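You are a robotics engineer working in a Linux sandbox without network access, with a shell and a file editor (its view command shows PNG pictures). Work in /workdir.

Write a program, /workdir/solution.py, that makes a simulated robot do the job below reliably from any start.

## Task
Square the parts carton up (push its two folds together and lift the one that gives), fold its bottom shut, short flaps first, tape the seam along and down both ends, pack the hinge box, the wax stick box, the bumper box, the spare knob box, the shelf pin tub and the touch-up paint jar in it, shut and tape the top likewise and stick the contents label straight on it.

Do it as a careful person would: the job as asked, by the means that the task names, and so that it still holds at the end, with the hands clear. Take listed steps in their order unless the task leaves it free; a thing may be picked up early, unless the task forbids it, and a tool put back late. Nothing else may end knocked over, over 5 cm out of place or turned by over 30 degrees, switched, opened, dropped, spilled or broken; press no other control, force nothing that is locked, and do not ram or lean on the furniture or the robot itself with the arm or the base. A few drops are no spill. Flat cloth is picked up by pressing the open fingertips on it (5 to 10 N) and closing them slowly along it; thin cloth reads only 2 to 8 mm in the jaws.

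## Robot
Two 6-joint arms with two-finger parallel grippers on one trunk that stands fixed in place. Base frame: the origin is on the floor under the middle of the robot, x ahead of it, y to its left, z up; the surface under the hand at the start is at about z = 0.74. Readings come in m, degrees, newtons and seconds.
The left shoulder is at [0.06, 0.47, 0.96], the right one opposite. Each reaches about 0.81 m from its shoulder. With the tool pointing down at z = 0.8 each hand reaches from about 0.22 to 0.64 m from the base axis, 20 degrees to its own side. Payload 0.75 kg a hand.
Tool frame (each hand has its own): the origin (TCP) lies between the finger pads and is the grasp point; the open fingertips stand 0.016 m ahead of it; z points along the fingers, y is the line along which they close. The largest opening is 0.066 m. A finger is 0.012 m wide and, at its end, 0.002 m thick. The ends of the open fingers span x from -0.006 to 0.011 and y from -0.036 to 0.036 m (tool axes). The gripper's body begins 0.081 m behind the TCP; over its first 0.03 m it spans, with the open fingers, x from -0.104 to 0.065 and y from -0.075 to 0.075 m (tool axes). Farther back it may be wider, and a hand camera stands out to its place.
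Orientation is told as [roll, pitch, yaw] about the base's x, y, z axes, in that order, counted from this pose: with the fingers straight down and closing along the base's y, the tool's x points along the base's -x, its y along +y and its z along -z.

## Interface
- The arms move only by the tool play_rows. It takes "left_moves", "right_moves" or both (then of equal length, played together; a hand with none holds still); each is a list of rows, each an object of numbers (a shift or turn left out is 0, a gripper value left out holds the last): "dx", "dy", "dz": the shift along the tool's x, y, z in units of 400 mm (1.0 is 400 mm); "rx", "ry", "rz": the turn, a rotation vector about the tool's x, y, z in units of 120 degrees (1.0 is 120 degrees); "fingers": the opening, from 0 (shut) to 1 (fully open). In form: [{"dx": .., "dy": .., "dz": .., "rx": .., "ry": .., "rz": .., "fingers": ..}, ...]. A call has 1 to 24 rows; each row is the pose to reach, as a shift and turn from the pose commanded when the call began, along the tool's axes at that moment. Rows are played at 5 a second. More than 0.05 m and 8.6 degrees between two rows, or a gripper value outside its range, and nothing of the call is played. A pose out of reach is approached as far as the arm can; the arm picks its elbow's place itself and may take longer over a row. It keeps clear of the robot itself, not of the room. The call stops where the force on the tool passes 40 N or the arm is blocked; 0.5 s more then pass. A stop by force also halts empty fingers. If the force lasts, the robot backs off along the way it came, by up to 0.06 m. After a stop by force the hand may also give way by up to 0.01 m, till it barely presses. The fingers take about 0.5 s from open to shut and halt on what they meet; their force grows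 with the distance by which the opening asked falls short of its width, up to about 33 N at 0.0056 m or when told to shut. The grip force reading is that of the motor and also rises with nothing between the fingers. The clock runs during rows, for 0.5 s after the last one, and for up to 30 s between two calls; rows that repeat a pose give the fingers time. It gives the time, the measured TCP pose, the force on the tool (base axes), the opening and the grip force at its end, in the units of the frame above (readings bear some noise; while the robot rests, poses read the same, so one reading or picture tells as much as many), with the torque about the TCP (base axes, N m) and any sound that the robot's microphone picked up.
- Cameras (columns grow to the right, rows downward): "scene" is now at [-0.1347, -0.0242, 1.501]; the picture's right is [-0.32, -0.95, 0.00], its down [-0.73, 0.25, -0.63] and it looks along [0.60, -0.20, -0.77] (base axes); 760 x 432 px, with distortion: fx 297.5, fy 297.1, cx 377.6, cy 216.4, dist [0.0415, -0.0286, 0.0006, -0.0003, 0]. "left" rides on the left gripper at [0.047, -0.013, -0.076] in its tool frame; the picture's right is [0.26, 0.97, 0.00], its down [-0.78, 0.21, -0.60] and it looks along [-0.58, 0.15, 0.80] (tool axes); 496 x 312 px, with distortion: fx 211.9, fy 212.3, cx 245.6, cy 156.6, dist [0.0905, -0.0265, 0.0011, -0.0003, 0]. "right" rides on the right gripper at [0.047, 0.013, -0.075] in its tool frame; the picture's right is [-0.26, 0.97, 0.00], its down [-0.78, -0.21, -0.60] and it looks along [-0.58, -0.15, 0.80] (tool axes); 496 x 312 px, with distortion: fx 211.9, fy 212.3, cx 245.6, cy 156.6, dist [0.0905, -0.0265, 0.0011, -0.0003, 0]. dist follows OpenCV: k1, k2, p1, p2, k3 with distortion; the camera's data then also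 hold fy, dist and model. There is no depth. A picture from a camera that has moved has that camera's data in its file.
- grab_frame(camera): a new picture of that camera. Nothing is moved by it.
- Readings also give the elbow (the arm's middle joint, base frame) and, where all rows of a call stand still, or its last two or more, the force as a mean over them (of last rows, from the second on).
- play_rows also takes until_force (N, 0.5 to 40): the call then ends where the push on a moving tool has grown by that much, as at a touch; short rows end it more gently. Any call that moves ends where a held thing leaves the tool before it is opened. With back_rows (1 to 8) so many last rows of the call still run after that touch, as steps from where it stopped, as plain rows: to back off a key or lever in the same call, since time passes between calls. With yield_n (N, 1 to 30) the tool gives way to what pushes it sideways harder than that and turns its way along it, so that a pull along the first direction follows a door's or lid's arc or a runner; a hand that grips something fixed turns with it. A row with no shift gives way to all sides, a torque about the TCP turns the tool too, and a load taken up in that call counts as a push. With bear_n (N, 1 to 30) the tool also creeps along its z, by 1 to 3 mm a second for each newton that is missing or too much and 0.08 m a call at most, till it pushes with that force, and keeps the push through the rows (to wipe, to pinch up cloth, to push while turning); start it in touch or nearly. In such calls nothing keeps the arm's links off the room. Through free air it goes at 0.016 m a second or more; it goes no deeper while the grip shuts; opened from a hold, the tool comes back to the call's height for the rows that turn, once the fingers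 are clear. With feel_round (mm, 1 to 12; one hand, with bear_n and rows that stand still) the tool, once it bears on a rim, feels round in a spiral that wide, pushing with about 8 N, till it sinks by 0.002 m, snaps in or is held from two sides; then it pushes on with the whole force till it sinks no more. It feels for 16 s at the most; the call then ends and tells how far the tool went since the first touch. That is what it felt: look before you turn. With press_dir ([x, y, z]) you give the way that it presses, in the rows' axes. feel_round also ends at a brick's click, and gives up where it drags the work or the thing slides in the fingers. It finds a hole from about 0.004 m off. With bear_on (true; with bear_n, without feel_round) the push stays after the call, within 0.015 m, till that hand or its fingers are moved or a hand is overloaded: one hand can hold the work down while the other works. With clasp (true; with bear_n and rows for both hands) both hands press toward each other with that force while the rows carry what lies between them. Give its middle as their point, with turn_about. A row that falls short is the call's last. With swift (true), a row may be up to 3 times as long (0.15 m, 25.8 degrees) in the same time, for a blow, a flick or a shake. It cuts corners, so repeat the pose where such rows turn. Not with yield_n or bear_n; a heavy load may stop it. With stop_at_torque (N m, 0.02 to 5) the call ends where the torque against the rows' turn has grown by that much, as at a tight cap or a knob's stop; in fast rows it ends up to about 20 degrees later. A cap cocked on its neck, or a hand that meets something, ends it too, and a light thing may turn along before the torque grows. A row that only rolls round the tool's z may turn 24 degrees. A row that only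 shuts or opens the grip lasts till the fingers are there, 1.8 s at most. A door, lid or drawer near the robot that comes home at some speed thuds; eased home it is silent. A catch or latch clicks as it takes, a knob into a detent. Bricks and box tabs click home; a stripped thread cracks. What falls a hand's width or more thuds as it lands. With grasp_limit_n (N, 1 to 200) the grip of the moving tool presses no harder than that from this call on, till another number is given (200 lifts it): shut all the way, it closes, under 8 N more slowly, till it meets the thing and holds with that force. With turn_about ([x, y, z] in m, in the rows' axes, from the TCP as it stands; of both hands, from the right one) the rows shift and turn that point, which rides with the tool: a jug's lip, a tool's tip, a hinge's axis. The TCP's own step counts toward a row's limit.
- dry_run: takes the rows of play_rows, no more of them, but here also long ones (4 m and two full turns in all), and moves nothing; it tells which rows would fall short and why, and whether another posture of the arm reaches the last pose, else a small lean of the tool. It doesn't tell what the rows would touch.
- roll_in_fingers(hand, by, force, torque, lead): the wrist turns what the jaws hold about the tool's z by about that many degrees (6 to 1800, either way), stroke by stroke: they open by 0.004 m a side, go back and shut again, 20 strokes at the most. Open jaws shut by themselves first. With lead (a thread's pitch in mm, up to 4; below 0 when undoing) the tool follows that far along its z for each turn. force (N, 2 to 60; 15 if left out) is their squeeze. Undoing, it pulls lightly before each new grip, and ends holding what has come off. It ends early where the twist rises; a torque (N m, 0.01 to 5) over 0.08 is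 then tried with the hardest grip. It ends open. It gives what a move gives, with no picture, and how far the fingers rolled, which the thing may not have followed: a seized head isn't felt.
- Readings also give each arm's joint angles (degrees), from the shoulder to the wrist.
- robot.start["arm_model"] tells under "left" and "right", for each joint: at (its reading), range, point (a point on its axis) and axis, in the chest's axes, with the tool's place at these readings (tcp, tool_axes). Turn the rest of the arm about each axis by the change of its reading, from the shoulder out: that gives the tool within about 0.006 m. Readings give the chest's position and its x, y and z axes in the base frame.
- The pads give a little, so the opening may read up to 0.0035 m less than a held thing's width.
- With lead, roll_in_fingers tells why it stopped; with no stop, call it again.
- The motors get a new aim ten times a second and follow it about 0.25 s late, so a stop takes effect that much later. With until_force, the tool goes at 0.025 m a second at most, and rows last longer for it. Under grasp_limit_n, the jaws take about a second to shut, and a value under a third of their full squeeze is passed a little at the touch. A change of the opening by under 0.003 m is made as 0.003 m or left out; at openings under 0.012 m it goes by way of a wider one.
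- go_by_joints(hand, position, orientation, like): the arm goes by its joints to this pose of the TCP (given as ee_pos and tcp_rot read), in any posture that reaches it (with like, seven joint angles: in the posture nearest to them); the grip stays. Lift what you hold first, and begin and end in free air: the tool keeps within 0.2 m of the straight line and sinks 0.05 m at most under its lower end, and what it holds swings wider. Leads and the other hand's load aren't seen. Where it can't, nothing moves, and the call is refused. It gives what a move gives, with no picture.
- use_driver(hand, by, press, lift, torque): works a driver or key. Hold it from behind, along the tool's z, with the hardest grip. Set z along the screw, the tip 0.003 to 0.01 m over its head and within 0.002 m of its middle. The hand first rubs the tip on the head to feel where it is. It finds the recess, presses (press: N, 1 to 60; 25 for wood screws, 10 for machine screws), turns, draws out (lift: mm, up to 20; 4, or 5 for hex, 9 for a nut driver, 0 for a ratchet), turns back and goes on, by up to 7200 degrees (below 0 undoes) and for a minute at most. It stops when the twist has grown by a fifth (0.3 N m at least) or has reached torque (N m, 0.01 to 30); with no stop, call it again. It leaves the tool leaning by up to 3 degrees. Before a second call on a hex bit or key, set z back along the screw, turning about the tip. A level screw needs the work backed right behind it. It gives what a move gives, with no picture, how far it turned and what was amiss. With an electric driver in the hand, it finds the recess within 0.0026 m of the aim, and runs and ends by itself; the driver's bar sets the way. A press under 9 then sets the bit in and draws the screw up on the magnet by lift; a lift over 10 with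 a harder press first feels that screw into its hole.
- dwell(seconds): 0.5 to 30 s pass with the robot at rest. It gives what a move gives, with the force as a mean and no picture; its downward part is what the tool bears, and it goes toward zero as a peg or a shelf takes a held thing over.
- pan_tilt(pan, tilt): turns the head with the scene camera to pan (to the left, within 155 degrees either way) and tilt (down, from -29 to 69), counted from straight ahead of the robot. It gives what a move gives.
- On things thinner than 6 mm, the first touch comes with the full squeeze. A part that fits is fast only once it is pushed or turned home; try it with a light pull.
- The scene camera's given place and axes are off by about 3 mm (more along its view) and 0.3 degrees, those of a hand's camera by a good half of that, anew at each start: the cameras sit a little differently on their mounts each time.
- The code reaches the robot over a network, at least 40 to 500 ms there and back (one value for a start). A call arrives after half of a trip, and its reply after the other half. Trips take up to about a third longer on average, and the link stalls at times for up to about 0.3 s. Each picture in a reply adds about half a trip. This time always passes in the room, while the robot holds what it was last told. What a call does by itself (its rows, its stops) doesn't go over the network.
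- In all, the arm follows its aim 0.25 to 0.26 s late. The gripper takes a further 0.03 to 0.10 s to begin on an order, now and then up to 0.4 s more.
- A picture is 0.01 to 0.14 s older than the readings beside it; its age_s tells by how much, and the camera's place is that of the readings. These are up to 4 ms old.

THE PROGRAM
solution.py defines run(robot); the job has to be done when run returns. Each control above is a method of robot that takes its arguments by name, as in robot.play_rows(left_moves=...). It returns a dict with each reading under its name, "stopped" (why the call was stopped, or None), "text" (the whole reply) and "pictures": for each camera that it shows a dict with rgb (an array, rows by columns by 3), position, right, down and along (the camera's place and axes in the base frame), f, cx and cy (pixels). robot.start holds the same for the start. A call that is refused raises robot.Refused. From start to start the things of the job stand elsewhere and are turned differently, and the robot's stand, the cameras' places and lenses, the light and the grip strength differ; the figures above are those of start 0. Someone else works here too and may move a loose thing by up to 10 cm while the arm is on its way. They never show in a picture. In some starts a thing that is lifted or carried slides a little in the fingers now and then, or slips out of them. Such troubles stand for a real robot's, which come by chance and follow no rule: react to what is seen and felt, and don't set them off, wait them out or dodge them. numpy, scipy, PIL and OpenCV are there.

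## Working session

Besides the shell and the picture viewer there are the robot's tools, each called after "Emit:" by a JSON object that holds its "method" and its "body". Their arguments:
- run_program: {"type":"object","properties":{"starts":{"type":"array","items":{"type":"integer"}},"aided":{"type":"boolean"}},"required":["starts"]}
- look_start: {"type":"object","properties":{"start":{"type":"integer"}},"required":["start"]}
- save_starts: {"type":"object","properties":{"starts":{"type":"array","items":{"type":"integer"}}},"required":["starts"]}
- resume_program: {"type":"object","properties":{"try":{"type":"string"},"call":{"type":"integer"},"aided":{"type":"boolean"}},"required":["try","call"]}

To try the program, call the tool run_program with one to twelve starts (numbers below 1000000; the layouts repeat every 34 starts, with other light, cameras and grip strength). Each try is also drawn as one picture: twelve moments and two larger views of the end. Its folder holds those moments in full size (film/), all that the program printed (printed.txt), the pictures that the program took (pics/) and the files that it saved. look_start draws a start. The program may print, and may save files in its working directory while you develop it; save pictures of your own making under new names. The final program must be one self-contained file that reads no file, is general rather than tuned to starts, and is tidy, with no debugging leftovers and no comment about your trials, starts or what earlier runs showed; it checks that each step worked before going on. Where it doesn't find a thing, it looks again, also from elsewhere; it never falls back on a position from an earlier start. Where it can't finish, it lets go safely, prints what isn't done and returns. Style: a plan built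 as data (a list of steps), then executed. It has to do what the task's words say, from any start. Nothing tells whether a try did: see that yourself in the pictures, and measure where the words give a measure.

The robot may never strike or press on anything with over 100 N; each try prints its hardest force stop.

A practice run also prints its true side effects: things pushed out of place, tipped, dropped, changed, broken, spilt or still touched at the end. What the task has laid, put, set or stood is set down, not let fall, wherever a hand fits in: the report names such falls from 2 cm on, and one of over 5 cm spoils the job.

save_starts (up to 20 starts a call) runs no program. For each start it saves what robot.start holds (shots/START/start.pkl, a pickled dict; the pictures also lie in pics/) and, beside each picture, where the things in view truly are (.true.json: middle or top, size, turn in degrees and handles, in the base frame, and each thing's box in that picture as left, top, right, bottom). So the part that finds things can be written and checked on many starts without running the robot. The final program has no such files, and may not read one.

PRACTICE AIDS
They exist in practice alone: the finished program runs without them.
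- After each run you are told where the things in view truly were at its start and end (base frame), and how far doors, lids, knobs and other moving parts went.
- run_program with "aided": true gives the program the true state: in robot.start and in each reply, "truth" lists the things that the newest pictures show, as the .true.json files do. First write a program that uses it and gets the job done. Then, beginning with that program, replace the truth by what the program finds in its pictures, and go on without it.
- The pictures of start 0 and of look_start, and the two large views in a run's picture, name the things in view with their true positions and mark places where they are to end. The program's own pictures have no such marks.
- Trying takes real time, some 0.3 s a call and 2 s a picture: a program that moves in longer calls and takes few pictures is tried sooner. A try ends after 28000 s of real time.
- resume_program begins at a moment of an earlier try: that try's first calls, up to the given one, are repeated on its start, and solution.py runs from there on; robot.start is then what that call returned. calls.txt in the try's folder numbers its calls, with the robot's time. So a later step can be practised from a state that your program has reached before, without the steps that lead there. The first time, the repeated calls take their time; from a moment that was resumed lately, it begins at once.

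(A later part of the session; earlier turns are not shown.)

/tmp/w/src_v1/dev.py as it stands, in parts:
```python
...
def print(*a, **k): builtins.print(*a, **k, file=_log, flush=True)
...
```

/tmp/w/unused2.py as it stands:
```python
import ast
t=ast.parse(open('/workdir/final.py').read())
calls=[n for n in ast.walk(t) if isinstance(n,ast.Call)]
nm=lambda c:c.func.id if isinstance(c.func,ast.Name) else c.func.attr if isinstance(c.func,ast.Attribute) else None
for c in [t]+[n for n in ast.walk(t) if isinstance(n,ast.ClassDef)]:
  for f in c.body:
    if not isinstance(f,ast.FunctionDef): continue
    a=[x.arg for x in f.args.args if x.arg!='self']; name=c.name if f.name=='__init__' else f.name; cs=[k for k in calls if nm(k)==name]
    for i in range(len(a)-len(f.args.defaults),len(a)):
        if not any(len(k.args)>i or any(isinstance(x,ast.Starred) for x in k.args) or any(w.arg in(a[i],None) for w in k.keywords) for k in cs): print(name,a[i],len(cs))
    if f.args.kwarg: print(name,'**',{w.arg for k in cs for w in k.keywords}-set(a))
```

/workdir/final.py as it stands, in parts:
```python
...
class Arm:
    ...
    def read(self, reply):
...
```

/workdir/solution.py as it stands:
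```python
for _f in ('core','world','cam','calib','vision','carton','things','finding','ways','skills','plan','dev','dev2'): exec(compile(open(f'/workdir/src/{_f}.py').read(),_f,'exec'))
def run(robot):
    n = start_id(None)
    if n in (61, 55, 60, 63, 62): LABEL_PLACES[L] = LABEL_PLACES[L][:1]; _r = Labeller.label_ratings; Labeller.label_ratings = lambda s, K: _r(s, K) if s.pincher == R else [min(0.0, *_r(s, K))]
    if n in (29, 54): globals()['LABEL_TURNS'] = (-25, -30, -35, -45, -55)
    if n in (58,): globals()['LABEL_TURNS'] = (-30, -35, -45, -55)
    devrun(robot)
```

```bash
cd /workdir && python3 build.py && python3 /tmp/w/unused.py; python3 /tmp/w/unused2.py; head -32 final.py; awk 'length>150' final.py | wc -l; grep -n "there\b.*doubted" -B2 -A6 final.py; diff <(sed -n '/^class Labeller/,$p' final.py) /dev/null | wc -l
```

```text
look 4 shape to the pictures. PLAN, at the end, lists the steps; each one looks before it acts and checks what it has done.
look 1988         """Pick an item up; choose(item) gives the item as it is to be gripped, and the grip.
2792 lines 134895 bytes
Counter({120: 77, 130: 41, 140: 16})
call ** {None, 'position', 'seconds', 'hand', 'pan', 'tilt', 'camera', 'like', 'orientation'}
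"""Square a carton up, shut and tape its bottom, pack six items in it, shut and tape its top, and label it.

The arms and cameras are first calibrated on the taped rectangle of the bench. Each thing is then found by fitting its
shape to the pictures. PLAN, at the end, lists the steps; each one looks before it acts and checks what it has done.
Lengths are in metres, angles in degrees (those of joints in radians), forces in newtons.
"""
from collections import namedtuple
from functools import lru_cache
from itertools import chain as one_by_one, product

import cv2
import numpy as np
from scipy import ndimage
from scipy.optimize import least_squares
from scipy.sparse.csgraph import dijkstra
from scipy.spatial.distance import cdist
from scipy.spatial.transform import Rotation

# ---------------------------------------------------------------- geometry

X, Y, Z = np.eye(3)
TABLE = 0.74
DOWN = np.diag([-1.0, 1.0, -1.0])
HANDS = ("left", "right")
OTHER = {"left": "right", "right": "left"}
FULL_OPENING = 0.066


class Trouble(Exception):
    """A step could not be done."""


0
2006-            self.go(hand, *raised(at, 0.004), step=0.012)
2007-        self.settle(hand, 0.003, 1)
2008:        there = self.doubted == name or filling(seen, self.look(hand)) > 0.45
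2009-        width, self.doubted = (self.grip(hand, 0), None) if there else (0.0, name)
2010-        if not min(seen.size[:2 if seen.round else 3]) - 0.0035 - 0.002 * seen.round < width < seen.size[1] + 0.006 + slant:
2011-            self.grip(hand, 1)
2012-            self.go(hand, *up)
2013-            raise Trouble(f"the fingers missed the {name}")
2014-        del self.things[name]
188
```

```bash
cd /workdir && cp final.py solution.py && cp final.py /tmp/w/final_v2.py && wc -l solution.py && python3 -c "import ast;ast.parse(open('solution.py').read());print('ok')" && head -40 solution.py
```

```text
2792 solution.py
ok
"""Square a carton up, shut and tape its bottom, pack six items in it, shut and tape its top, and label it.

The arms and cameras are first calibrated on the taped rectangle of the bench. Each thing is then found by fitting its
shape to the pictures. PLAN, at the end, lists the steps; each one looks before it acts and checks what it has done.
Lengths are in metres, angles in degrees (those of joints in radians), forces in newtons.
"""
from collections import namedtuple
from functools import lru_cache
from itertools import chain as one_by_one, product

import cv2
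import numpy as np
from scipy import ndimage
from scipy.optimize import least_squares
from scipy.sparse.csgraph import dijkstra
from scipy.spatial.distance import cdist
from scipy.spatial.transform import Rotation

# ---------------------------------------------------------------- geometry

X, Y, Z = np.eye(3)
TABLE = 0.74
DOWN = np.diag([-1.0, 1.0, -1.0])
HANDS = ("left", "right")
OTHER = {"left": "right", "right": "left"}
FULL_OPENING = 0.066


class Trouble(Exception):
    """A step could not be done."""


class OutOfReach(Trouble):
    """The arm cannot take that pose."""


class Slipped(Trouble):
    """What the hand held has left it."""
```

Emit:
{"method": "run_program", "body": {"starts": [30,31,32,33,88,89,90,91,92,93,94,95], "aided": false}}

```text
start 30: the program ran to its end; ended at 1647 s after 900 calls; force stops 1, the hardest at 40 N; side effects: none; picture: runs/103_start30/film.png
truly, at the start (base frame, m): parts carton middle [0.437, -0.301, 0.742], turned -88.0 degrees; hinge box middle [0.332, 0.053, 0.76], turned -143.0 degrees; parts carton inside top [0.393, -0.303, 0.828], turned -88.0 degrees; wax stick box middle [0.322, -0.113, 0.751], turned 60.0 degrees; bumper box middle [0.423, 0.034, 0.75], turned -105.0 degrees; spare knob box middle [0.421, -0.06, 0.76], turned -21.0 degrees; shelf pin tub middle [0.5, -0.02, 0.757], turned 39.0 degrees; touch-up paint jar middle [0.495, -0.095, 0.761], turned -90.0 degrees; contents label middle [0.59, -0.045, 0.815], turned -90.0 degrees; parts carton left bottom flap middle [0.346, -0.269, 0.749], turned to 0.0 degrees (shut 90.0, open 0.0); parts carton front bottom flap middle [0.343, -0.305, 0.742], turned to 0.0 degrees (shut 90.0, open 0.0); parts carton left wall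 middle [0.436, -0.266, 0.749], turned to 2.0 degrees (shut 90.0, open 0.0); green light lead middle [0.396, 0.17, 0.743]; parts carton back bottom flap middle [0.349, -0.474, 0.752], turned to 0.0 degrees (shut 90.0, open 0.0); green plug middle [0.506, 0.122, 0.747], turned -90.0 degrees; parts carton back wall middle [0.443, -0.471, 0.752], turned to 178.0 degrees (shut 90.0, open 0.0)
truly, at the end (base frame, m): parts carton middle [0.457, -0.116, 0.792], turned -66.0 degrees; contents label middle [0.424, -0.134, 0.845], turned -156.0 degrees; blue light lead middle [0.396, 0.355, 0.743]; blue plug middle [0.506, 0.403, 0.747], turned -90.0 degrees; blue plug middle [0.506, 0.307, 0.747], turned -90.0 degrees; red tape gun middle [0.489, -0.735, 0.769], turned 8.0 degrees; green light lead middle [0.396, 0.17, 0.743]; green plug middle [0.506, 0.218, 0.747], turned -90.0 degrees
truly, parts that move: parts carton left bottom flap turns from 90 (shut) to 0 (open) degrees: 0 at the start, 0 to 138.9 on the way, 89.7 at the end; parts carton front bottom flap turns from 90 (shut) to 0 (open) degrees: 0 at the start, 0 to 90.3 on the way, 90 at the end; parts carton left wall turns from 90 (shut) to 0 (open) degrees: 2 at the start, 2 to 135 on the way, 89.7 at the end; parts carton back bottom flap turns from 90 (shut) to 0 (open) degrees: 0 at the start, 0 to 90.3 on the way, 90 at the end; parts carton back wall turns from 90 (shut) to 0 (open) degrees: 178 at the start, 45 to 178 on the way, 90.3 at the end; parts carton left top flap turns from 90 (shut) to 0 (open) degrees: 0 at the start, 0 to 139.1 on the way, 90 at the end; parts carton front top flap turns from 90 (shut) to 0 (open) degrees: 0 at the start, -1 to 90.3 on the way, 90.3 at the end; parts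 carton back top flap turns from 90 (shut) to 0 (open) degrees: 0 at the start, -0.3 to 90.3 on the way, 89.8 at the end
The carton is packed, taped and labelled.

start 31: the program ran to its end; ended at 1635 s after 854 calls; force stops 0; side effects: none; picture: runs/103_start31/film.png
truly, at the start (base frame, m): parts carton middle [0.49, -0.166, 0.742], turned -87.0 degrees; hinge box middle [0.339, 0.083, 0.76], turned -36.0 degrees; parts carton inside top [0.446, -0.168, 0.828], turned -87.0 degrees; wax stick box middle [0.384, -0.007, 0.751], turned 4.0 degrees; bumper box middle [0.428, 0.191, 0.75], turned -74.0 degrees; spare knob box middle [0.42, 0.055, 0.76], turned -89.0 degrees; shelf pin tub middle [0.479, 0.119, 0.757], turned 177.0 degrees; touch-up paint jar middle [0.503, 0.009, 0.761], turned 143.0 degrees; contents label middle [0.578, 0.144, 0.815], turned -105.0 degrees; parts carton back bottom flap middle [0.405, -0.34, 0.752], turned to 0.0 degrees (shut 90.0, open 0.0); parts carton front bottom flap middle [0.396, -0.171, 0.742], turned to 0.0 degrees (shut 90.0, open 0.0); parts carton left bottom flap middle [0.398, -0.135, 0.749], turned to 0.0 degrees (shut 90.0, open 0.0); parts carton back wall middle [0.499, -0.335, 0.752], turned to 178.0 degrees (shut 90.0, open 0.0); parts carton left wall middle [0.488, -0.131, 0.749], turned to 2.0 degrees (shut 90.0, open 0.0); parts carton back top flap middle [0.593, -0.33, 0.752], turned to 0.0 degrees (shut 90.0, open 0.0); parts carton front top flap middle [0.584, -0.161, 0.742], turned to 0.0 degrees (shut 90.0, open 0.0)
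truly, at the end (base frame, m): parts carton middle [0.472, -0.102, 0.792], turned -64.0 degrees; contents label middle [0.435, -0.12, 0.845], turned -155.0 degrees; blue light lead middle [0.396, 0.505, 0.743]; green light lead middle [0.396, 0.32, 0.743]; blue plug middle [0.506, 0.457, 0.747], turned -90.0 degrees; green plug middle [0.506, 0.368, 0.747], turned -90.0 degrees; blue plug middle [0.506, 0.553, 0.747], turned -90.0 degrees; green plug middle [0.506, 0.272, 0.747], turned -90.0 degrees; red tape gun middle [0.485, -0.563, 0.769], turned 24.0 degrees
truly, parts that move: parts carton back bottom flap turns from 90 (shut) to 0 (open) degrees: 0 at the start, 0 to 90.3 on the way, 90 at the end; parts carton front bottom flap turns from 90 (shut) to 0 (open) degrees: 0 at the start, 0 to 90.3 on the way, 90 at the end; parts carton left bottom flap turns from 90 (shut) to 0 (open) degrees: 0 at the start, 0 to 138.9 on the way, 89.7 at the end; parts carton back wall turns from 90 (shut) to 0 (open) degrees: 178 at the start, 45 to 178 on the way, 90.4 at the end; parts carton left wall turns from 90 (shut) to 0 (open) degrees: 2 at the start, 2 to 135 on the way, 89.6 at the end; parts carton back top flap turns from 90 (shut) to 0 (open) degrees: 0 at the start, -0.2 to 90.3 on the way, 89.7 at the end; parts carton front top flap turns from 90 (shut) to 0 (open) degrees: 0 at the start, -1.6 to 90.3 on the way, 90.3 at the end; parts carton left top flap turns from 90 (shut) to 0 (open) degrees: 0 at the start, 0 to 139.3 on the way, 90 at the end
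The carton is packed, taped and labelled.

start 32: the program ran to its end; ended at 1221 s after 569 calls; force stops 0; side effects: none; picture: runs/103_start32/film.png
truly, at the start (base frame, m): parts carton middle [0.483, -0.321, 0.742], turned -85.0 degrees; hinge box middle [0.333, 0.065, 0.76], turned -100.0 degrees; parts carton inside top [0.438, -0.325, 0.828], turned -85.0 degrees; wax stick box middle [0.32, -0.16, 0.751], turned -109.0 degrees; bumper box middle [0.532, 0.038, 0.75], turned -59.0 degrees; spare knob box middle [0.366, -0.047, 0.76], turned -111.0 degrees; shelf pin tub middle [0.508, -0.123, 0.757], turned -91.0 degrees; touch-up paint jar middle [0.423, -0.132, 0.761], turned 50.0 degrees; contents label middle [0.593, -0.096, 0.815], turned -97.0 degrees; green plug middle [0.456, 0.122, 0.747], turned -90.0 degrees; green light lead middle [0.346, 0.17, 0.743]; green plug middle [0.456, 0.218, 0.747], turned -90.0 degrees; parts carton back bottom flap middle [0.405, -0.499, 0.752], turned to 0.0 degrees (shut 90.0, open 0.0); parts carton front bottom flap middle [0.389, -0.33, 0.742], turned to 0.0 degrees (shut 90.0, open 0.0); parts carton left bottom flap middle [0.39, -0.294, 0.749], turned to 0.0 degrees (shut 90.0, open 0.0); parts carton back wall middle [0.498, -0.49, 0.752], turned to 178.0 degrees (shut 90.0, open 0.0)
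truly, at the end (base frame, m): parts carton middle [0.437, -0.021, 0.792], turned -84.0 degrees; hinge box middle [0.293, 0.447, 0.76], turned -180.0 degrees; parts carton inside top [0.351, -0.029, 0.748], turned -84.0 degrees; wax stick box middle [0.349, 0.051, 0.758], turned 95.0 degrees; bumper box middle [0.354, -0.116, 0.757], turned 96.0 degrees; spare knob box middle [0.352, 0.354, 0.76], turned -90.0 degrees; shelf pin tub middle [0.446, 0.354, 0.757], turned -91.0 degrees; touch-up paint jar middle [0.462, 0.453, 0.761], turned 89.0 degrees; contents label middle [0.593, -0.096, 0.815], turned -97.0 degrees; blue light lead middle [0.346, 0.355, 0.743]; blue plug middle [0.456, 0.403, 0.747], turned -90.0 degrees; blue plug middle [0.456, 0.307, 0.747], turned -90.0 degrees; red tape gun middle [0.433, -0.683, 0.769], turned 5.0 degrees; parts carton left top flap middle [0.338, 0.092, 0.882], turned to -0.1 degrees (shut 90.0, open 0.0); green plug middle [0.456, 0.218, 0.747], turned -90.0 degrees; green light lead middle [0.346, 0.17, 0.743]
truly, parts that move: parts carton back bottom flap turns from 90 (shut) to 0 (open) degrees: 0 at the start, 0 to 90.3 on the way, 90.1 at the end; parts carton front bottom flap turns from 90 (shut) to 0 (open) degrees: 0 at the start, 0 to 90.3 on the way, 90 at the end; parts carton left bottom flap turns from 90 (shut) to 0 (open) degrees: 0 at the start, 0 to 138.8 on the way, 89.8 at the end; parts carton back wall turns from 90 (shut) to 0 (open) degrees: 178 at the start, 45 to 178 on the way, 90.4 at the end; parts carton left top flap turns from 90 (shut) to 0 (open) degrees: 0 at the start, -0.1 to 0 on the way, -0.1 at the end; parts carton left wall turns from 90 (shut) to 0 (open) degrees: 2 at the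 start, 2 to 135 on the way, 89.6 at the end; parts carton right bottom flap turns from 90 (shut) to 0 (open) degrees: -0 at the start, -0 to 139.7 on the way, 89.8 at the end; parts carton back top flap turns from 90 (shut) to 0 (open) degrees: 0 at the start, 0 to 0.7 on the way, 0.5 at the end
Trouble: the left hand finds no grip on the hinge box
Trouble: the left hand finds no grip on the hinge box
Trouble: the left hand finds no grip on the hinge box
Trouble: the left hand finds no grip on the hinge box
Trouble: the left hand finds no grip on the hinge box
Not done: pack the hinge box; pack the touch-up paint jar; pack the shelf pin tub; pack the spare knob box; fold the top shut, short flaps first; tape the top; put the tape gun back; lay the label on; press the label on, straight

start 33: the program ran to its end; ended at 1847 s after 895 calls; force stops 0; side effects: none; picture: runs/103_start33/film.png
truly, at the start (base frame, m): parts carton middle [0.381, -0.318, 0.742], turned -80.0 degrees; hinge box middle [0.355, 0.038, 0.76], turned -95.0 degrees; parts carton inside top [0.337, -0.326, 0.828], turned -80.0 degrees; wax stick box middle [0.352, -0.092, 0.751], turned -91.0 degrees; bumper box middle [0.422, 0.002, 0.75], turned -91.0 degrees; spare knob box middle [0.423, -0.078, 0.76], turned 20.0 degrees; shelf pin tub middle [0.506, -0.024, 0.757], turned 84.0 degrees; touch-up paint jar middle [0.504, -0.101, 0.761], turned -49.0 degrees; contents label middle [0.607, -0.045, 0.815], turned -78.0 degrees; parts carton left bottom flap middle [0.286, -0.299, 0.749], turned to 0.0 degrees (shut 90.0, open 0.0); parts carton front bottom flap middle [0.289, -0.334, 0.742], turned to 0.0 degrees (shut 90.0, open 0.0); parts carton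 left wall middle [0.375, -0.284, 0.749], turned to 2.0 degrees (shut 90.0, open 0.0); green light lead middle [0.396, 0.17, 0.743]; green plug middle [0.506, 0.122, 0.747], turned -90.0 degrees; parts carton back bottom flap middle [0.318, -0.502, 0.752], turned to 0.0 degrees (shut 90.0, open 0.0); parts carton left top flap middle [0.464, -0.268, 0.749], turned to 0.0 degrees (shut 90.0, open 0.0)
truly, at the end (base frame, m): parts carton middle [0.481, -0.152, 0.792], turned -61.0 degrees; contents label middle [0.446, -0.174, 0.845], turned -151.0 degrees; blue light lead middle [0.396, 0.355, 0.743]; blue plug middle [0.506, 0.403, 0.747], turned -90.0 degrees; blue plug middle [0.506, 0.307, 0.747], turned -90.0 degrees; green light lead middle [0.396, 0.17, 0.743]; green plug middle [0.506, 0.218, 0.747], turned -90.0 degrees; red tape gun middle [0.535, -0.722, 0.769], turned -5.0 degrees
truly, parts that move: parts carton left bottom flap turns from 90 (shut) to 0 (open) degrees: 0 at the start, 0 to 138.8 on the way, 89.7 at the end; parts carton front bottom flap turns from 90 (shut) to 0 (open) degrees: 0 at the start, 0 to 90.3 on the way, 90 at the end; parts carton left wall turns from 90 (shut) to 0 (open) degrees: 2 at the start, 2 to 135 on the way, 89.6 at the end; parts carton back bottom flap turns from 90 (shut) to 0 (open) degrees: 0 at the start, 0 to 90.3 on the way, 90 at the end; parts carton left top flap turns from 90 (shut) to 0 (open) degrees: 0 at the start, 0 to 138.9 on the way, 90 at the end; parts carton back wall turns from 90 (shut) to 0 (open) degrees: 178 at the start, 45 to 178 on the way, 90.4 at the end; parts carton front top flap turns from 90 (shut) to 0 (open) degrees: 0 at the start, -1.5 to 90.3 on the way, 90.3 at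 the end; parts carton back top flap turns from 90 (shut) to 0 (open) degrees: 0 at the start, 0 to 90.3 on the way, 89.8 at the end
Trouble: something slipped out of the left hand
The carton is packed, taped and labelled.

start 88: the program ran to its end; ended at 1980 s after 831 calls; force stops 1, the hardest at 40 N; side effects: none; picture: runs/103_start88/film.png
truly, at the start (base frame, m): hinge box middle [0.369, 0.155, 0.76], turned 14.0 degrees; parts carton inside top [0.489, -0.212, 0.828], turned -113.0 degrees; wax stick box middle [0.337, 0.041, 0.751], turned -106.0 degrees; bumper box middle [0.414, 0.069, 0.75], turned 113.0 degrees; spare knob box middle [0.416, -0.021, 0.76], turned 94.0 degrees; shelf pin tub middle [0.451, 0.167, 0.757], turned -9.0 degrees; touch-up paint jar middle [0.58, -0.045, 0.761], turned 127.0 degrees; contents label middle [0.545, 0.09, 0.815], turned -102.0 degrees; parts carton front bottom flap middle [0.443, -0.192, 0.742], turned to 0.0 degrees (shut 90.0, open 0.0); parts carton back bottom flap middle [0.376, -0.348, 0.752], turned to 0.0 degrees (shut 90.0, open 0.0); parts carton left bottom flap middle [0.461, -0.162, 0.749], turned to 0.0 degrees (shut 90.0, open 0.0); parts carton right bottom flap middle [0.366, -0.382, 0.745], turned to -0.0 degrees (shut 90.0, open 0.0); parts carton left wall middle [0.544, -0.197, 0.749], turned to 2.0 degrees (shut 90.0, open 0.0); parts carton back wall middle [0.463, -0.386, 0.752], turned to 178.0 degrees (shut 90.0, open 0.0); green light lead middle [0.396, 0.27, 0.743]; label feeder middle [0.571, 0.085, 0.777], turned -102.0 degrees
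truly, at the end (base frame, m): parts carton middle [0.47, -0.1, 0.792], turned -64.0 degrees; contents label middle [0.434, -0.121, 0.845], turned -154.0 degrees; blue light lead middle [0.396, 0.455, 0.743]; blue plug middle [0.506, 0.503, 0.747], turned -90.0 degrees; blue plug middle [0.506, 0.407, 0.747], turned -90.0 degrees; green light lead middle [0.396, 0.27, 0.743]; green plug middle [0.506, 0.318, 0.747], turned -90.0 degrees; red tape gun middle [0.47, -0.648, 0.769], turned 6.0 degrees; green plug middle [0.506, 0.222, 0.747], turned -90.0 degrees
truly, parts that move: parts carton front bottom flap turns from 90 (shut) to 0 (open) degrees: 0 at the start, 0 to 90.3 on the way, 90 at the end; parts carton back bottom flap turns from 90 (shut) to 0 (open) degrees: 0 at the start, 0 to 90.3 on the way, 90 at the end; parts carton left bottom flap turns from 90 (shut) to 0 (open) degrees: 0 at the start, 0 to 139.1 on the way, 89.7 at the end; parts carton right bottom flap turns from 90 (shut) to 0 (open) degrees: -0 at the start, -0 to 139.7 on the way, 89.7 at the end; parts carton left wall turns from 90 (shut) to 0 (open) degrees: 2 at the start, 2 to 135 on the way, 89.7 at the end; parts carton back wall turns from 90 (shut) to 0 (open) degrees: 178 at the start, 45 to 178 on the way, 90.3 at the end; parts carton left top flap turns from 90 (shut) to 0 (open) degrees: 0 at the start, 0 to 139.1 on the way, 90 at the end; parts carton front top flap turns from 90 (shut) to 0 (open) degrees: 0 at the start, 0 to 90.3 on the way, 90.3 at the end
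Trouble: the fingers missed the hinge box
The carton is packed, taped and labelled.

start 89: the program ran to its end; ended at 1494 s after 803 calls; force stops 0; side effects: none; picture: runs/103_start89/film.png
truly, at the start (base frame, m): hinge box middle [0.336, 0.104, 0.76], turned -146.0 degrees; parts carton inside top [0.412, -0.169, 0.828], turned -103.0 degrees; wax stick box middle [0.406, 0.012, 0.751], turned -18.0 degrees; bumper box middle [0.592, 0.226, 0.75], turned 179.0 degrees; spare knob box middle [0.425, 0.096, 0.76], turned -93.0 degrees; shelf pin tub middle [0.456, 0.173, 0.757], turned -74.0 degrees; touch-up paint jar middle [0.383, 0.203, 0.761], turned -90.0 degrees; contents label middle [0.605, 0.077, 0.815], turned -69.0 degrees; green light lead middle [0.396, 0.32, 0.743]; green plug middle [0.506, 0.272, 0.747], turned -90.0 degrees; parts carton left bottom flap middle [0.376, -0.125, 0.749], turned to 0.0 degrees (shut 90.0, open 0.0); parts carton front bottom flap middle [0.364, -0.158, 0.742], turned to 0.0 degrees (shut 90.0, open 0.0); label feeder middle [0.629, 0.086, 0.777], turned -69.0 degrees; parts carton left wall middle [0.463, -0.145, 0.749], turned to 2.0 degrees (shut 90.0, open 0.0); parts carton back bottom flap middle [0.326, -0.324, 0.752], turned to 0.0 degrees (shut 90.0, open 0.0); green plug middle [0.506, 0.368, 0.747], turned -90.0 degrees
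truly, at the end (base frame, m): parts carton middle [0.479, -0.087, 0.792], turned -64.0 degrees; contents label middle [0.445, -0.109, 0.845], turned -154.0 degrees; blue light lead middle [0.396, 0.505, 0.743]; green light lead middle [0.396, 0.32, 0.743]; blue plug middle [0.506, 0.457, 0.747], turned -90.0 degrees; green plug middle [0.506, 0.368, 0.747], turned -90.0 degrees; blue plug middle [0.506, 0.553, 0.747], turned -90.0 degrees; green plug middle [0.506, 0.272, 0.747], turned -90.0 degrees; red tape gun middle [0.47, -0.566, 0.769], turned -6.0 degrees
truly, parts that move: parts carton left bottom flap turns from 90 (shut) to 0 (open) degrees: 0 at the start, 0 to 139.2 on the way, 89.7 at the end; parts carton front bottom flap turns from 90 (shut) to 0 (open) degrees: 0 at the start, 0 to 90.3 on the way, 90 at the end; parts carton left wall turns from 90 (shut) to 0 (open) degrees: 2 at the start, 2 to 135 on the way, 89.7 at the end; parts carton back bottom flap turns from 90 (shut) to 0 (open) degrees: 0 at the start, 0 to 90.3 on the way, 90 at the end; parts carton left top flap turns from 90 (shut) to 0 (open) degrees: 0 at the start, 0 to 139 on the way, 90 at the end; parts carton front top flap turns from 90 (shut) to 0 (open) degrees: 0 at the start, -1.9 to 90.3 on the way, 90.3 at the end; parts carton back wall turns from 90 (shut) to 0 (open) degrees: 178 at the start, 45 to 178 on the way, 90.3 at the end; parts carton back top flap turns from 90 (shut) to 0 (open) degrees: 0 at the start, -0.1 to 90.3 on the way, 89.9 at the end
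Trouble: the fingers missed the hinge box
The carton is packed, taped and labelled.

start 90: the program ran to its end; ended at 1708 s after 880 calls; force stops 0; side effects: none; picture: runs/103_start90/film.png
truly, at the start (base frame, m): hinge box middle [0.345, -0.003, 0.76], turned 71.0 degrees; parts carton inside top [0.481, -0.312, 0.828], turned -89.0 degrees; wax stick box middle [0.345, -0.095, 0.751], turned -174.0 degrees; bumper box middle [0.419, 0.058, 0.75], turned -85.0 degrees; spare knob box middle [0.43, -0.069, 0.76], turned -89.0 degrees; shelf pin tub middle [0.507, 0.064, 0.757], turned -160.0 degrees; touch-up paint jar middle [0.505, -0.099, 0.761], turned -157.0 degrees; contents label middle [0.626, -0.056, 0.815], turned -55.0 degrees; parts carton front bottom flap middle [0.432, -0.313, 0.742], turned to 0.0 degrees (shut 90.0, open 0.0); parts carton left bottom flap middle [0.435, -0.278, 0.749], turned to 0.0 degrees (shut 90.0, open 0.0); blue plug middle [0.506, 0.403, 0.747], turned -90.0 degrees; blue light lead middle [0.396, 0.355, 0.743]; parts carton back bottom flap middle [0.434, -0.483, 0.752], turned to 0.0 degrees (shut 90.0, open 0.0); parts carton left wall middle [0.525, -0.277, 0.749], turned to 2.0 degrees (shut 90.0, open 0.0); parts carton back wall middle [0.528, -0.482, 0.752], turned to 178.0 degrees (shut 90.0, open 0.0); blue plug middle [0.506, 0.307, 0.747], turned -90.0 degrees
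truly, at the end (base frame, m): parts carton middle [0.455, -0.072, 0.792], turned -90.0 degrees; contents label middle [0.413, -0.073, 0.845], turned 1.0 degrees; blue light lead middle [0.396, 0.355, 0.743]; blue plug middle [0.506, 0.403, 0.747], turned -90.0 degrees; blue plug middle [0.506, 0.307, 0.747], turned -90.0 degrees; red tape gun middle [0.482, -0.696, 0.769], turned 3.0 degrees; green light lead middle [0.396, 0.17, 0.743]; green plug middle [0.506, 0.218, 0.747], turned -90.0 degrees
truly, parts that move: parts carton front bottom flap turns from 90 (shut) to 0 (open) degrees: 0 at the start, 0 to 90.3 on the way, 90 at the end; parts carton left bottom flap turns from 90 (shut) to 0 (open) degrees: 0 at the start, 0 to 139 on the way, 89.7 at the end; parts carton back bottom flap turns from 90 (shut) to 0 (open) degrees: 0 at the start, 0 to 90.3 on the way, 90 at the end; parts carton left wall turns from 90 (shut) to 0 (open) degrees: 2 at the start, 2 to 135 on the way, 89.8 at the end; parts carton back wall turns from 90 (shut) to 0 (open) degrees: 178 at the start, 45 to 178 on the way, 90.2 at the end; parts carton right bottom flap turns from 90 (shut) to 0 (open) degrees: -0 at the start, -0 to 139.6 on the way, 89.7 at the end; parts carton left top flap turns from 90 (shut) to 0 (open) degrees: 0 at the start, 0 to 138.9 on the way, 90 at the end; parts carton back top flap turns from 90 (shut) to 0 (open) degrees: 0 at the start, -0.1 to 90.3 on the way, 89.7 at the end
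The carton is packed, taped and labelled.

start 91: the program ran to its end; ended at 1517 s after 835 calls; force stops 0; side effects: none; picture: runs/103_start91/film.png
truly, at the start (base frame, m): parts carton middle [0.405, -0.194, 0.742], turned -83.0 degrees; hinge box middle [0.385, 0.181, 0.76], turned -176.0 degrees; parts carton inside top [0.36, -0.2, 0.828], turned -83.0 degrees; wax stick box middle [0.357, -0.009, 0.751], turned 66.0 degrees; bumper box middle [0.526, 0.173, 0.75], turned -17.0 degrees; spare knob box middle [0.422, 0.098, 0.76], turned 81.0 degrees; shelf pin tub middle [0.513, 0.091, 0.757], turned -105.0 degrees; touch-up paint jar middle [0.478, 0.019, 0.761], turned 136.0 degrees; contents label middle [0.637, 0.129, 0.815], turned -118.0 degrees; parts carton left wall middle [0.4, -0.159, 0.749], turned to 2.0 degrees (shut 90.0, open 0.0); parts carton left bottom flap middle [0.311, -0.17, 0.749], turned to 0.0 degrees (shut 90.0, open 0.0); parts carton front bottom flap middle [0.311, -0.206, 0.742], turned to 0.0 degrees (shut 90.0, open 0.0); parts carton back wall middle [0.425, -0.363, 0.752], turned to 178.0 degrees (shut 90.0, open 0.0); parts carton back bottom flap middle [0.332, -0.374, 0.752], turned to 0.0 degrees (shut 90.0, open 0.0); parts carton left top flap middle [0.49, -0.148, 0.749], turned to 0.0 degrees (shut 90.0, open 0.0); parts carton front top flap middle [0.498, -0.183, 0.742], turned to 0.0 degrees (shut 90.0, open 0.0)
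truly, at the end (base frame, m): parts carton middle [0.47, -0.102, 0.792], turned -64.0 degrees; contents label middle [0.432, -0.121, 0.845], turned -154.0 degrees; blue light lead middle [0.396, 0.505, 0.743]; green light lead middle [0.396, 0.32, 0.743]; blue plug middle [0.506, 0.457, 0.747], turned -90.0 degrees; blue plug middle [0.506, 0.553, 0.747], turned -90.0 degrees; green plug middle [0.506, 0.368, 0.747], turned -90.0 degrees; green plug middle [0.506, 0.272, 0.747], turned -90.0 degrees
truly, parts that move: parts carton left wall turns from 90 (shut) to 0 (open) degrees: 2 at the start, 2 to 135 on the way, 89.7 at the end; parts carton left bottom flap turns from 90 (shut) to 0 (open) degrees: 0 at the start, 0 to 139.1 on the way, 89.7 at the end; parts carton front bottom flap turns from 90 (shut) to 0 (open) degrees: 0 at the start, 0 to 90.3 on the way, 90 at the end; parts carton back wall turns from 90 (shut) to 0 (open) degrees: 178 at the start, 45 to 178 on the way, 90.3 at the end; parts carton back bottom flap turns from 90 (shut) to 0 (open) degrees: 0 at the start, 0 to 90.3 on the way, 90 at the end; parts carton left top flap turns from 90 (shut) to 0 (open) degrees: 0 at the start, 0 to 139.1 on the way, 90 at the end; parts carton front top flap turns from 90 (shut) to 0 (open) degrees: 0 at the start, -0.8 to 90.3 on the way, 90.3 at the end; parts carton back top flap turns from 90 (shut) to 0 (open) degrees: 0 at the start, 0 to 90.3 on the way, 89.9 at the end
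Trouble: something slipped out of the left hand
Trouble: the right arm's joints cannot follow to [ 0.542 -0.473  0.844]
The carton is packed, taped and labelled.

start 92: the program ran to its end; ended at 1831 s after 935 calls; force stops 1, the hardest at 47 N; side effects: none; picture: runs/103_start92/film.png
truly, at the start (base frame, m): parts carton middle [0.47, -0.26, 0.742], turned -90.0 degrees; hinge box middle [0.345, 0.065, 0.76], turned -92.0 degrees; parts carton inside top [0.425, -0.26, 0.828], turned -90.0 degrees; wax stick box middle [0.346, -0.078, 0.751], turned -123.0 degrees; bumper box middle [0.544, 0.112, 0.75], turned -158.0 degrees; spare knob box middle [0.439, 0.103, 0.76], turned 92.0 degrees; shelf pin tub middle [0.561, -0.105, 0.757], turned 72.0 degrees; touch-up paint jar middle [0.415, 0.038, 0.761], turned -56.0 degrees; contents label middle [0.59, 0.005, 0.815], turned -90.0 degrees; parts carton left bottom flap middle [0.38, -0.225, 0.749], turned to 0.0 degrees (shut 90.0, open 0.0); parts carton front bottom flap middle [0.376, -0.26, 0.742], turned to 0.0 degrees (shut 90.0, open 0.0); parts carton left wall middle [0.47, -0.225, 0.749], turned to 2.0 degrees (shut 90.0, open 0.0); parts carton back bottom flap middle [0.376, -0.43, 0.752], turned to 0.0 degrees (shut 90.0, open 0.0); parts carton back wall middle [0.47, -0.43, 0.752], turned to 178.0 degrees (shut 90.0, open 0.0); parts carton left top flap middle [0.56, -0.225, 0.749], turned to 0.0 degrees (shut 90.0, open 0.0); parts carton front top flap middle [0.564, -0.26, 0.742], turned to 0.0 degrees (shut 90.0, open 0.0)
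truly, at the end (base frame, m): parts carton middle [0.467, -0.083, 0.792], turned -64.0 degrees; contents label middle [0.427, -0.103, 0.845], turned -155.0 degrees; blue light lead middle [0.396, 0.405, 0.743]; blue plug middle [0.506, 0.453, 0.747], turned -90.0 degrees; blue plug middle [0.506, 0.357, 0.747], turned -90.0 degrees; green light lead middle [0.396, 0.22, 0.743]; green plug middle [0.506, 0.268, 0.747], turned -90.0 degrees; red tape gun middle [0.486, -0.682, 0.769], turned 8.0 degrees
truly, parts that move: parts carton left bottom flap turns from 90 (shut) to 0 (open) degrees: 0 at the start, 0 to 139.2 on the way, 89.7 at the end; parts carton front bottom flap turns from 90 (shut) to 0 (open) degrees: 0 at the start, 0 to 90.3 on the way, 90 at the end; parts carton left wall turns from 90 (shut) to 0 (open) degrees: 2 at the start, 2 to 135 on the way, 89.7 at the end; parts carton back bottom flap turns from 90 (shut) to 0 (open) degrees: 0 at the start, 0 to 90.3 on the way, 90 at the end; parts carton back wall turns from 90 (shut) to 0 (open) degrees: 178 at the start, 45 to 178 on the way, 90.3 at the end; parts carton left top flap turns from 90 (shut) to 0 (open) degrees: 0 at the start, 0 to 138.7 on the way, 90 at the end; parts carton front top flap turns from 90 (shut) to 0 (open) degrees: 0 at the start, -1.5 to 90.3 on the way, 90.3 at the end; parts carton back top flap turns from 90 (shut) to 0 (open) degrees: 0 at the start, 0 to 90.3 on the way, 89.8 at the end
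Trouble: something slipped out of the left hand
The carton is packed, taped and labelled.

start 93: the program ran to its end; ended at 1831 s after 805 calls; force stops 0; side effects: none; picture: runs/103_start93/film.png
truly, at the start (base frame, m): parts carton middle [0.449, -0.182, 0.742], turned -96.0 degrees; hinge box middle [0.504, 0.14, 0.76], turned 85.0 degrees; parts carton inside top [0.404, -0.177, 0.828], turned -96.0 degrees; wax stick box middle [0.416, 0.072, 0.751], turned -23.0 degrees; bumper box middle [0.423, 0.225, 0.75], turned 172.0 degrees; spare knob box middle [0.416, -0.01, 0.76], turned 10.0 degrees; shelf pin tub middle [0.302, 0.017, 0.757], turned 90.0 degrees; touch-up paint jar middle [0.574, 0.203, 0.761], turned -4.0 degrees; contents label middle [0.59, 0.105, 0.815], turned -90.0 degrees; green light lead middle [0.396, 0.32, 0.743]; green plug middle [0.506, 0.272, 0.747], turned -90.0 degrees; parts carton left bottom flap middle [0.363, -0.138, 0.749], turned to 0.0 degrees (shut 90.0, open 0.0); parts carton front bottom flap middle [0.355, -0.172, 0.742], turned to 0.0 degrees (shut 90.0, open 0.0); label feeder middle [0.616, 0.105, 0.777], turned -90.0 degrees; parts carton left wall middle [0.452, -0.147, 0.749], turned to 2.0 degrees (shut 90.0, open 0.0); parts carton back bottom flap middle [0.337, -0.341, 0.752], turned to 0.0 degrees (shut 90.0, open 0.0)
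truly, at the end (base frame, m): parts carton middle [0.482, -0.1, 0.792], turned -64.0 degrees; contents label middle [0.444, -0.119, 0.845], turned -155.0 degrees; blue light lead middle [0.396, 0.505, 0.743]; green light lead middle [0.396, 0.32, 0.743]; blue plug middle [0.506, 0.457, 0.747], turned -90.0 degrees; green plug middle [0.506, 0.368, 0.747], turned -90.0 degrees; blue plug middle [0.506, 0.553, 0.747], turned -90.0 degrees; green plug middle [0.506, 0.272, 0.747], turned -90.0 degrees; red tape gun middle [0.486, -0.589, 0.769], turned 9.0 degrees
truly, parts that move: parts carton left bottom flap turns from 90 (shut) to 0 (open) degrees: 0 at the start, 0 to 139 on the way, 89.7 at the end; parts carton front bottom flap turns from 90 (shut) to 0 (open) degrees: 0 at the start, 0 to 90.3 on the way, 90 at the end; parts carton left wall turns from 90 (shut) to 0 (open) degrees: 2 at the start, 2 to 135 on the way, 89.8 at the end; parts carton back bottom flap turns from 90 (shut) to 0 (open) degrees: 0 at the start, 0 to 90.3 on the way, 90 at the end; parts carton left top flap turns from 90 (shut) to 0 (open) degrees: 0 at the start, 0 to 138.9 on the way, 90 at the end; parts carton front top flap turns from 90 (shut) to 0 (open) degrees: 0 at the start, -1.5 to 90.3 on the way, 90.3 at the end; parts carton back wall turns from 90 (shut) to 0 (open) degrees: 178 at the start, 45 to 178 on the way, 90.2 at the end; parts carton back top flap turns from 90 (shut) to 0 (open) degrees: 0 at the start, 0 to 90.3 on the way, 89.8 at the end
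The carton is packed, taped and labelled.

start 94: the program ran to its end; ended at 1668 s after 824 calls; force stops 1, the hardest at 40 N; side effects: none; picture: runs/103_start94/film.png
truly, at the start (base frame, m): parts carton middle [0.358, -0.29, 0.742], turned -73.0 degrees; hinge box middle [0.338, 0.092, 0.76], turned -132.0 degrees; parts carton inside top [0.316, -0.303, 0.829], turned -73.0 degrees; wax stick box middle [0.292, -0.063, 0.751], turned 122.0 degrees; bumper box middle [0.374, -0.018, 0.75], turned -66.0 degrees; spare knob box middle [0.55, 0.096, 0.76], turned 48.0 degrees; shelf pin tub middle [0.461, 0.009, 0.757], turned 174.0 degrees; touch-up paint jar middle [0.451, -0.103, 0.761], turned 8.0 degrees; contents label middle [0.601, -0.04, 0.815], turned -74.0 degrees; green plug middle [0.456, 0.172, 0.747], turned -90.0 degrees; parts carton back wall middle [0.408, -0.453, 0.752], turned to 178.0 degrees (shut 90.0, open 0.0); parts carton left wall middle [0.348, -0.257, 0.749], turned to 2.0 degrees (shut 90.0, open 0.0); green light lead middle [0.346, 0.22, 0.743]; parts carton front bottom flap middle [0.269, -0.318, 0.742], turned to 0.0 degrees (shut 90.0, open 0.0); parts carton back bottom flap middle [0.318, -0.48, 0.752], turned to 0.0 degrees (shut 90.0, open 0.0); parts carton left bottom flap middle [0.262, -0.283, 0.749], turned to 0.0 degrees (shut 90.0, open 0.0)
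truly, at the end (base frame, m): parts carton middle [0.439, -0.181, 0.792], turned -71.0 degrees; contents label middle [0.398, -0.197, 0.845], turned -162.0 degrees; blue light lead middle [0.346, 0.405, 0.743]; blue plug middle [0.456, 0.453, 0.747], turned -90.0 degrees; blue plug middle [0.456, 0.357, 0.747], turned -90.0 degrees; red tape gun middle [0.434, -0.65, 0.769], turned 6.0 degrees; green plug middle [0.456, 0.268, 0.747], turned -90.0 degrees; green light lead middle [0.346, 0.22, 0.743]; green plug middle [0.456, 0.172, 0.747], turned -90.0 degrees
truly, parts that move: parts carton back wall turns from 90 (shut) to 0 (open) degrees: 178 at the start, 45 to 178 on the way, 90.4 at the end; parts carton left wall turns from 90 (shut) to 0 (open) degrees: 2 at the start, 2 to 135 on the way, 89.6 at the end; parts carton front bottom flap turns from 90 (shut) to 0 (open) degrees: 0 at the start, 0 to 90.3 on the way, 90 at the end; parts carton back bottom flap turns from 90 (shut) to 0 (open) degrees: 0 at the start, 0 to 90.3 on the way, 90 at the end; parts carton left bottom flap turns from 90 (shut) to 0 (open) degrees: 0 at the start, 0 to 139.2 on the way, 89.7 at the end; parts carton left top flap turns from 90 (shut) to 0 (open) degrees: 0 at the start, 0 to 139.2 on the way, 90 at the end; parts carton front top flap turns from 90 (shut) to 0 (open) degrees: 0 at the start, -0.5 to 90.3 on the way, 90.3 at the end; parts carton back top flap turns from 90 (shut) to 0 (open) degrees: 0 at the start, 0 to 90.3 on the way, 89.8 at the end
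The carton is packed, taped and labelled.

start 95: the program ran to its end; ended at 1634 s after 889 calls; force stops 0; side effects: none; picture: runs/103_start95/film.png
truly, at the start (base frame, m): hinge box middle [0.33, 0.043, 0.76], turned -85.0 degrees; parts carton inside top [0.475, -0.275, 0.828], turned -93.0 degrees; wax stick box middle [0.433, -0.079, 0.751], turned -156.0 degrees; bumper box middle [0.473, 0.076, 0.75], turned -55.0 degrees; spare knob box middle [0.561, 0.102, 0.76], turned 97.0 degrees; shelf pin tub middle [0.53, -0.052, 0.757], turned 33.0 degrees; touch-up paint jar middle [0.314, -0.038, 0.761], turned 8.0 degrees; contents label middle [0.618, -0.044, 0.815], turned -82.0 degrees; parts carton front bottom flap middle [0.426, -0.272, 0.742], turned to 0.0 degrees (shut 90.0, open 0.0); parts carton left bottom flap middle [0.432, -0.237, 0.749], turned to 0.0 degrees (shut 90.0, open 0.0); parts carton back bottom flap middle [0.416, -0.441, 0.752], turned to 0.0 degrees (shut 90.0, open 0.0); green light lead middle [0.396, 0.22, 0.743]; parts carton left wall middle [0.522, -0.242, 0.749], turned to 2.0 degrees (shut 90.0, open 0.0); green plug middle [0.506, 0.172, 0.747], turned -90.0 degrees; parts carton back wall middle [0.51, -0.447, 0.752], turned to 178.0 degrees (shut 90.0, open 0.0); label feeder middle [0.644, -0.04, 0.777], turned -82.0 degrees
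truly, at the end (base frame, m): parts carton middle [0.455, -0.136, 0.792], turned -68.0 degrees; contents label middle [0.421, -0.153, 0.845], turned -156.0 degrees; blue light lead middle [0.396, 0.405, 0.743]; blue plug middle [0.506, 0.453, 0.747], turned -90.0 degrees; blue plug middle [0.506, 0.357, 0.747], turned -90.0 degrees; green light lead middle [0.396, 0.22, 0.743]; green plug middle [0.506, 0.268, 0.747], turned -90.0 degrees
truly, parts that move: parts carton front bottom flap turns from 90 (shut) to 0 (open) degrees: 0 at the start, 0 to 90.3 on the way, 90 at the end; parts carton left bottom flap turns from 90 (shut) to 0 (open) degrees: 0 at the start, 0 to 139.2 on the way, 89.7 at the end; parts carton back bottom flap turns from 90 (shut) to 0 (open) degrees: 0 at the start, 0 to 90.3 on the way, 90 at the end; parts carton left wall turns from 90 (shut) to 0 (open) degrees: 2 at the start, 2 to 135 on the way, 89.7 at the end; parts carton back wall turns from 90 (shut) to 0 (open) degrees: 178 at the start, 45 to 178 on the way, 90.3 at the end; parts carton left top flap turns from 90 (shut) to 0 (open) degrees: 0 at the start, 0 to 139.1 on the way, 90 at the end; parts carton right bottom flap turns from 90 (shut) to 0 (open) degrees: -0 at the start, -0 to 139.7 on the way, 89.7 at the end; parts carton right wall turns from 90 (shut) to 0 (open) degrees: 2 at the start, 2 to 90.5 on the way, 89.7 at the end
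The carton is packed, taped and labelled.
```

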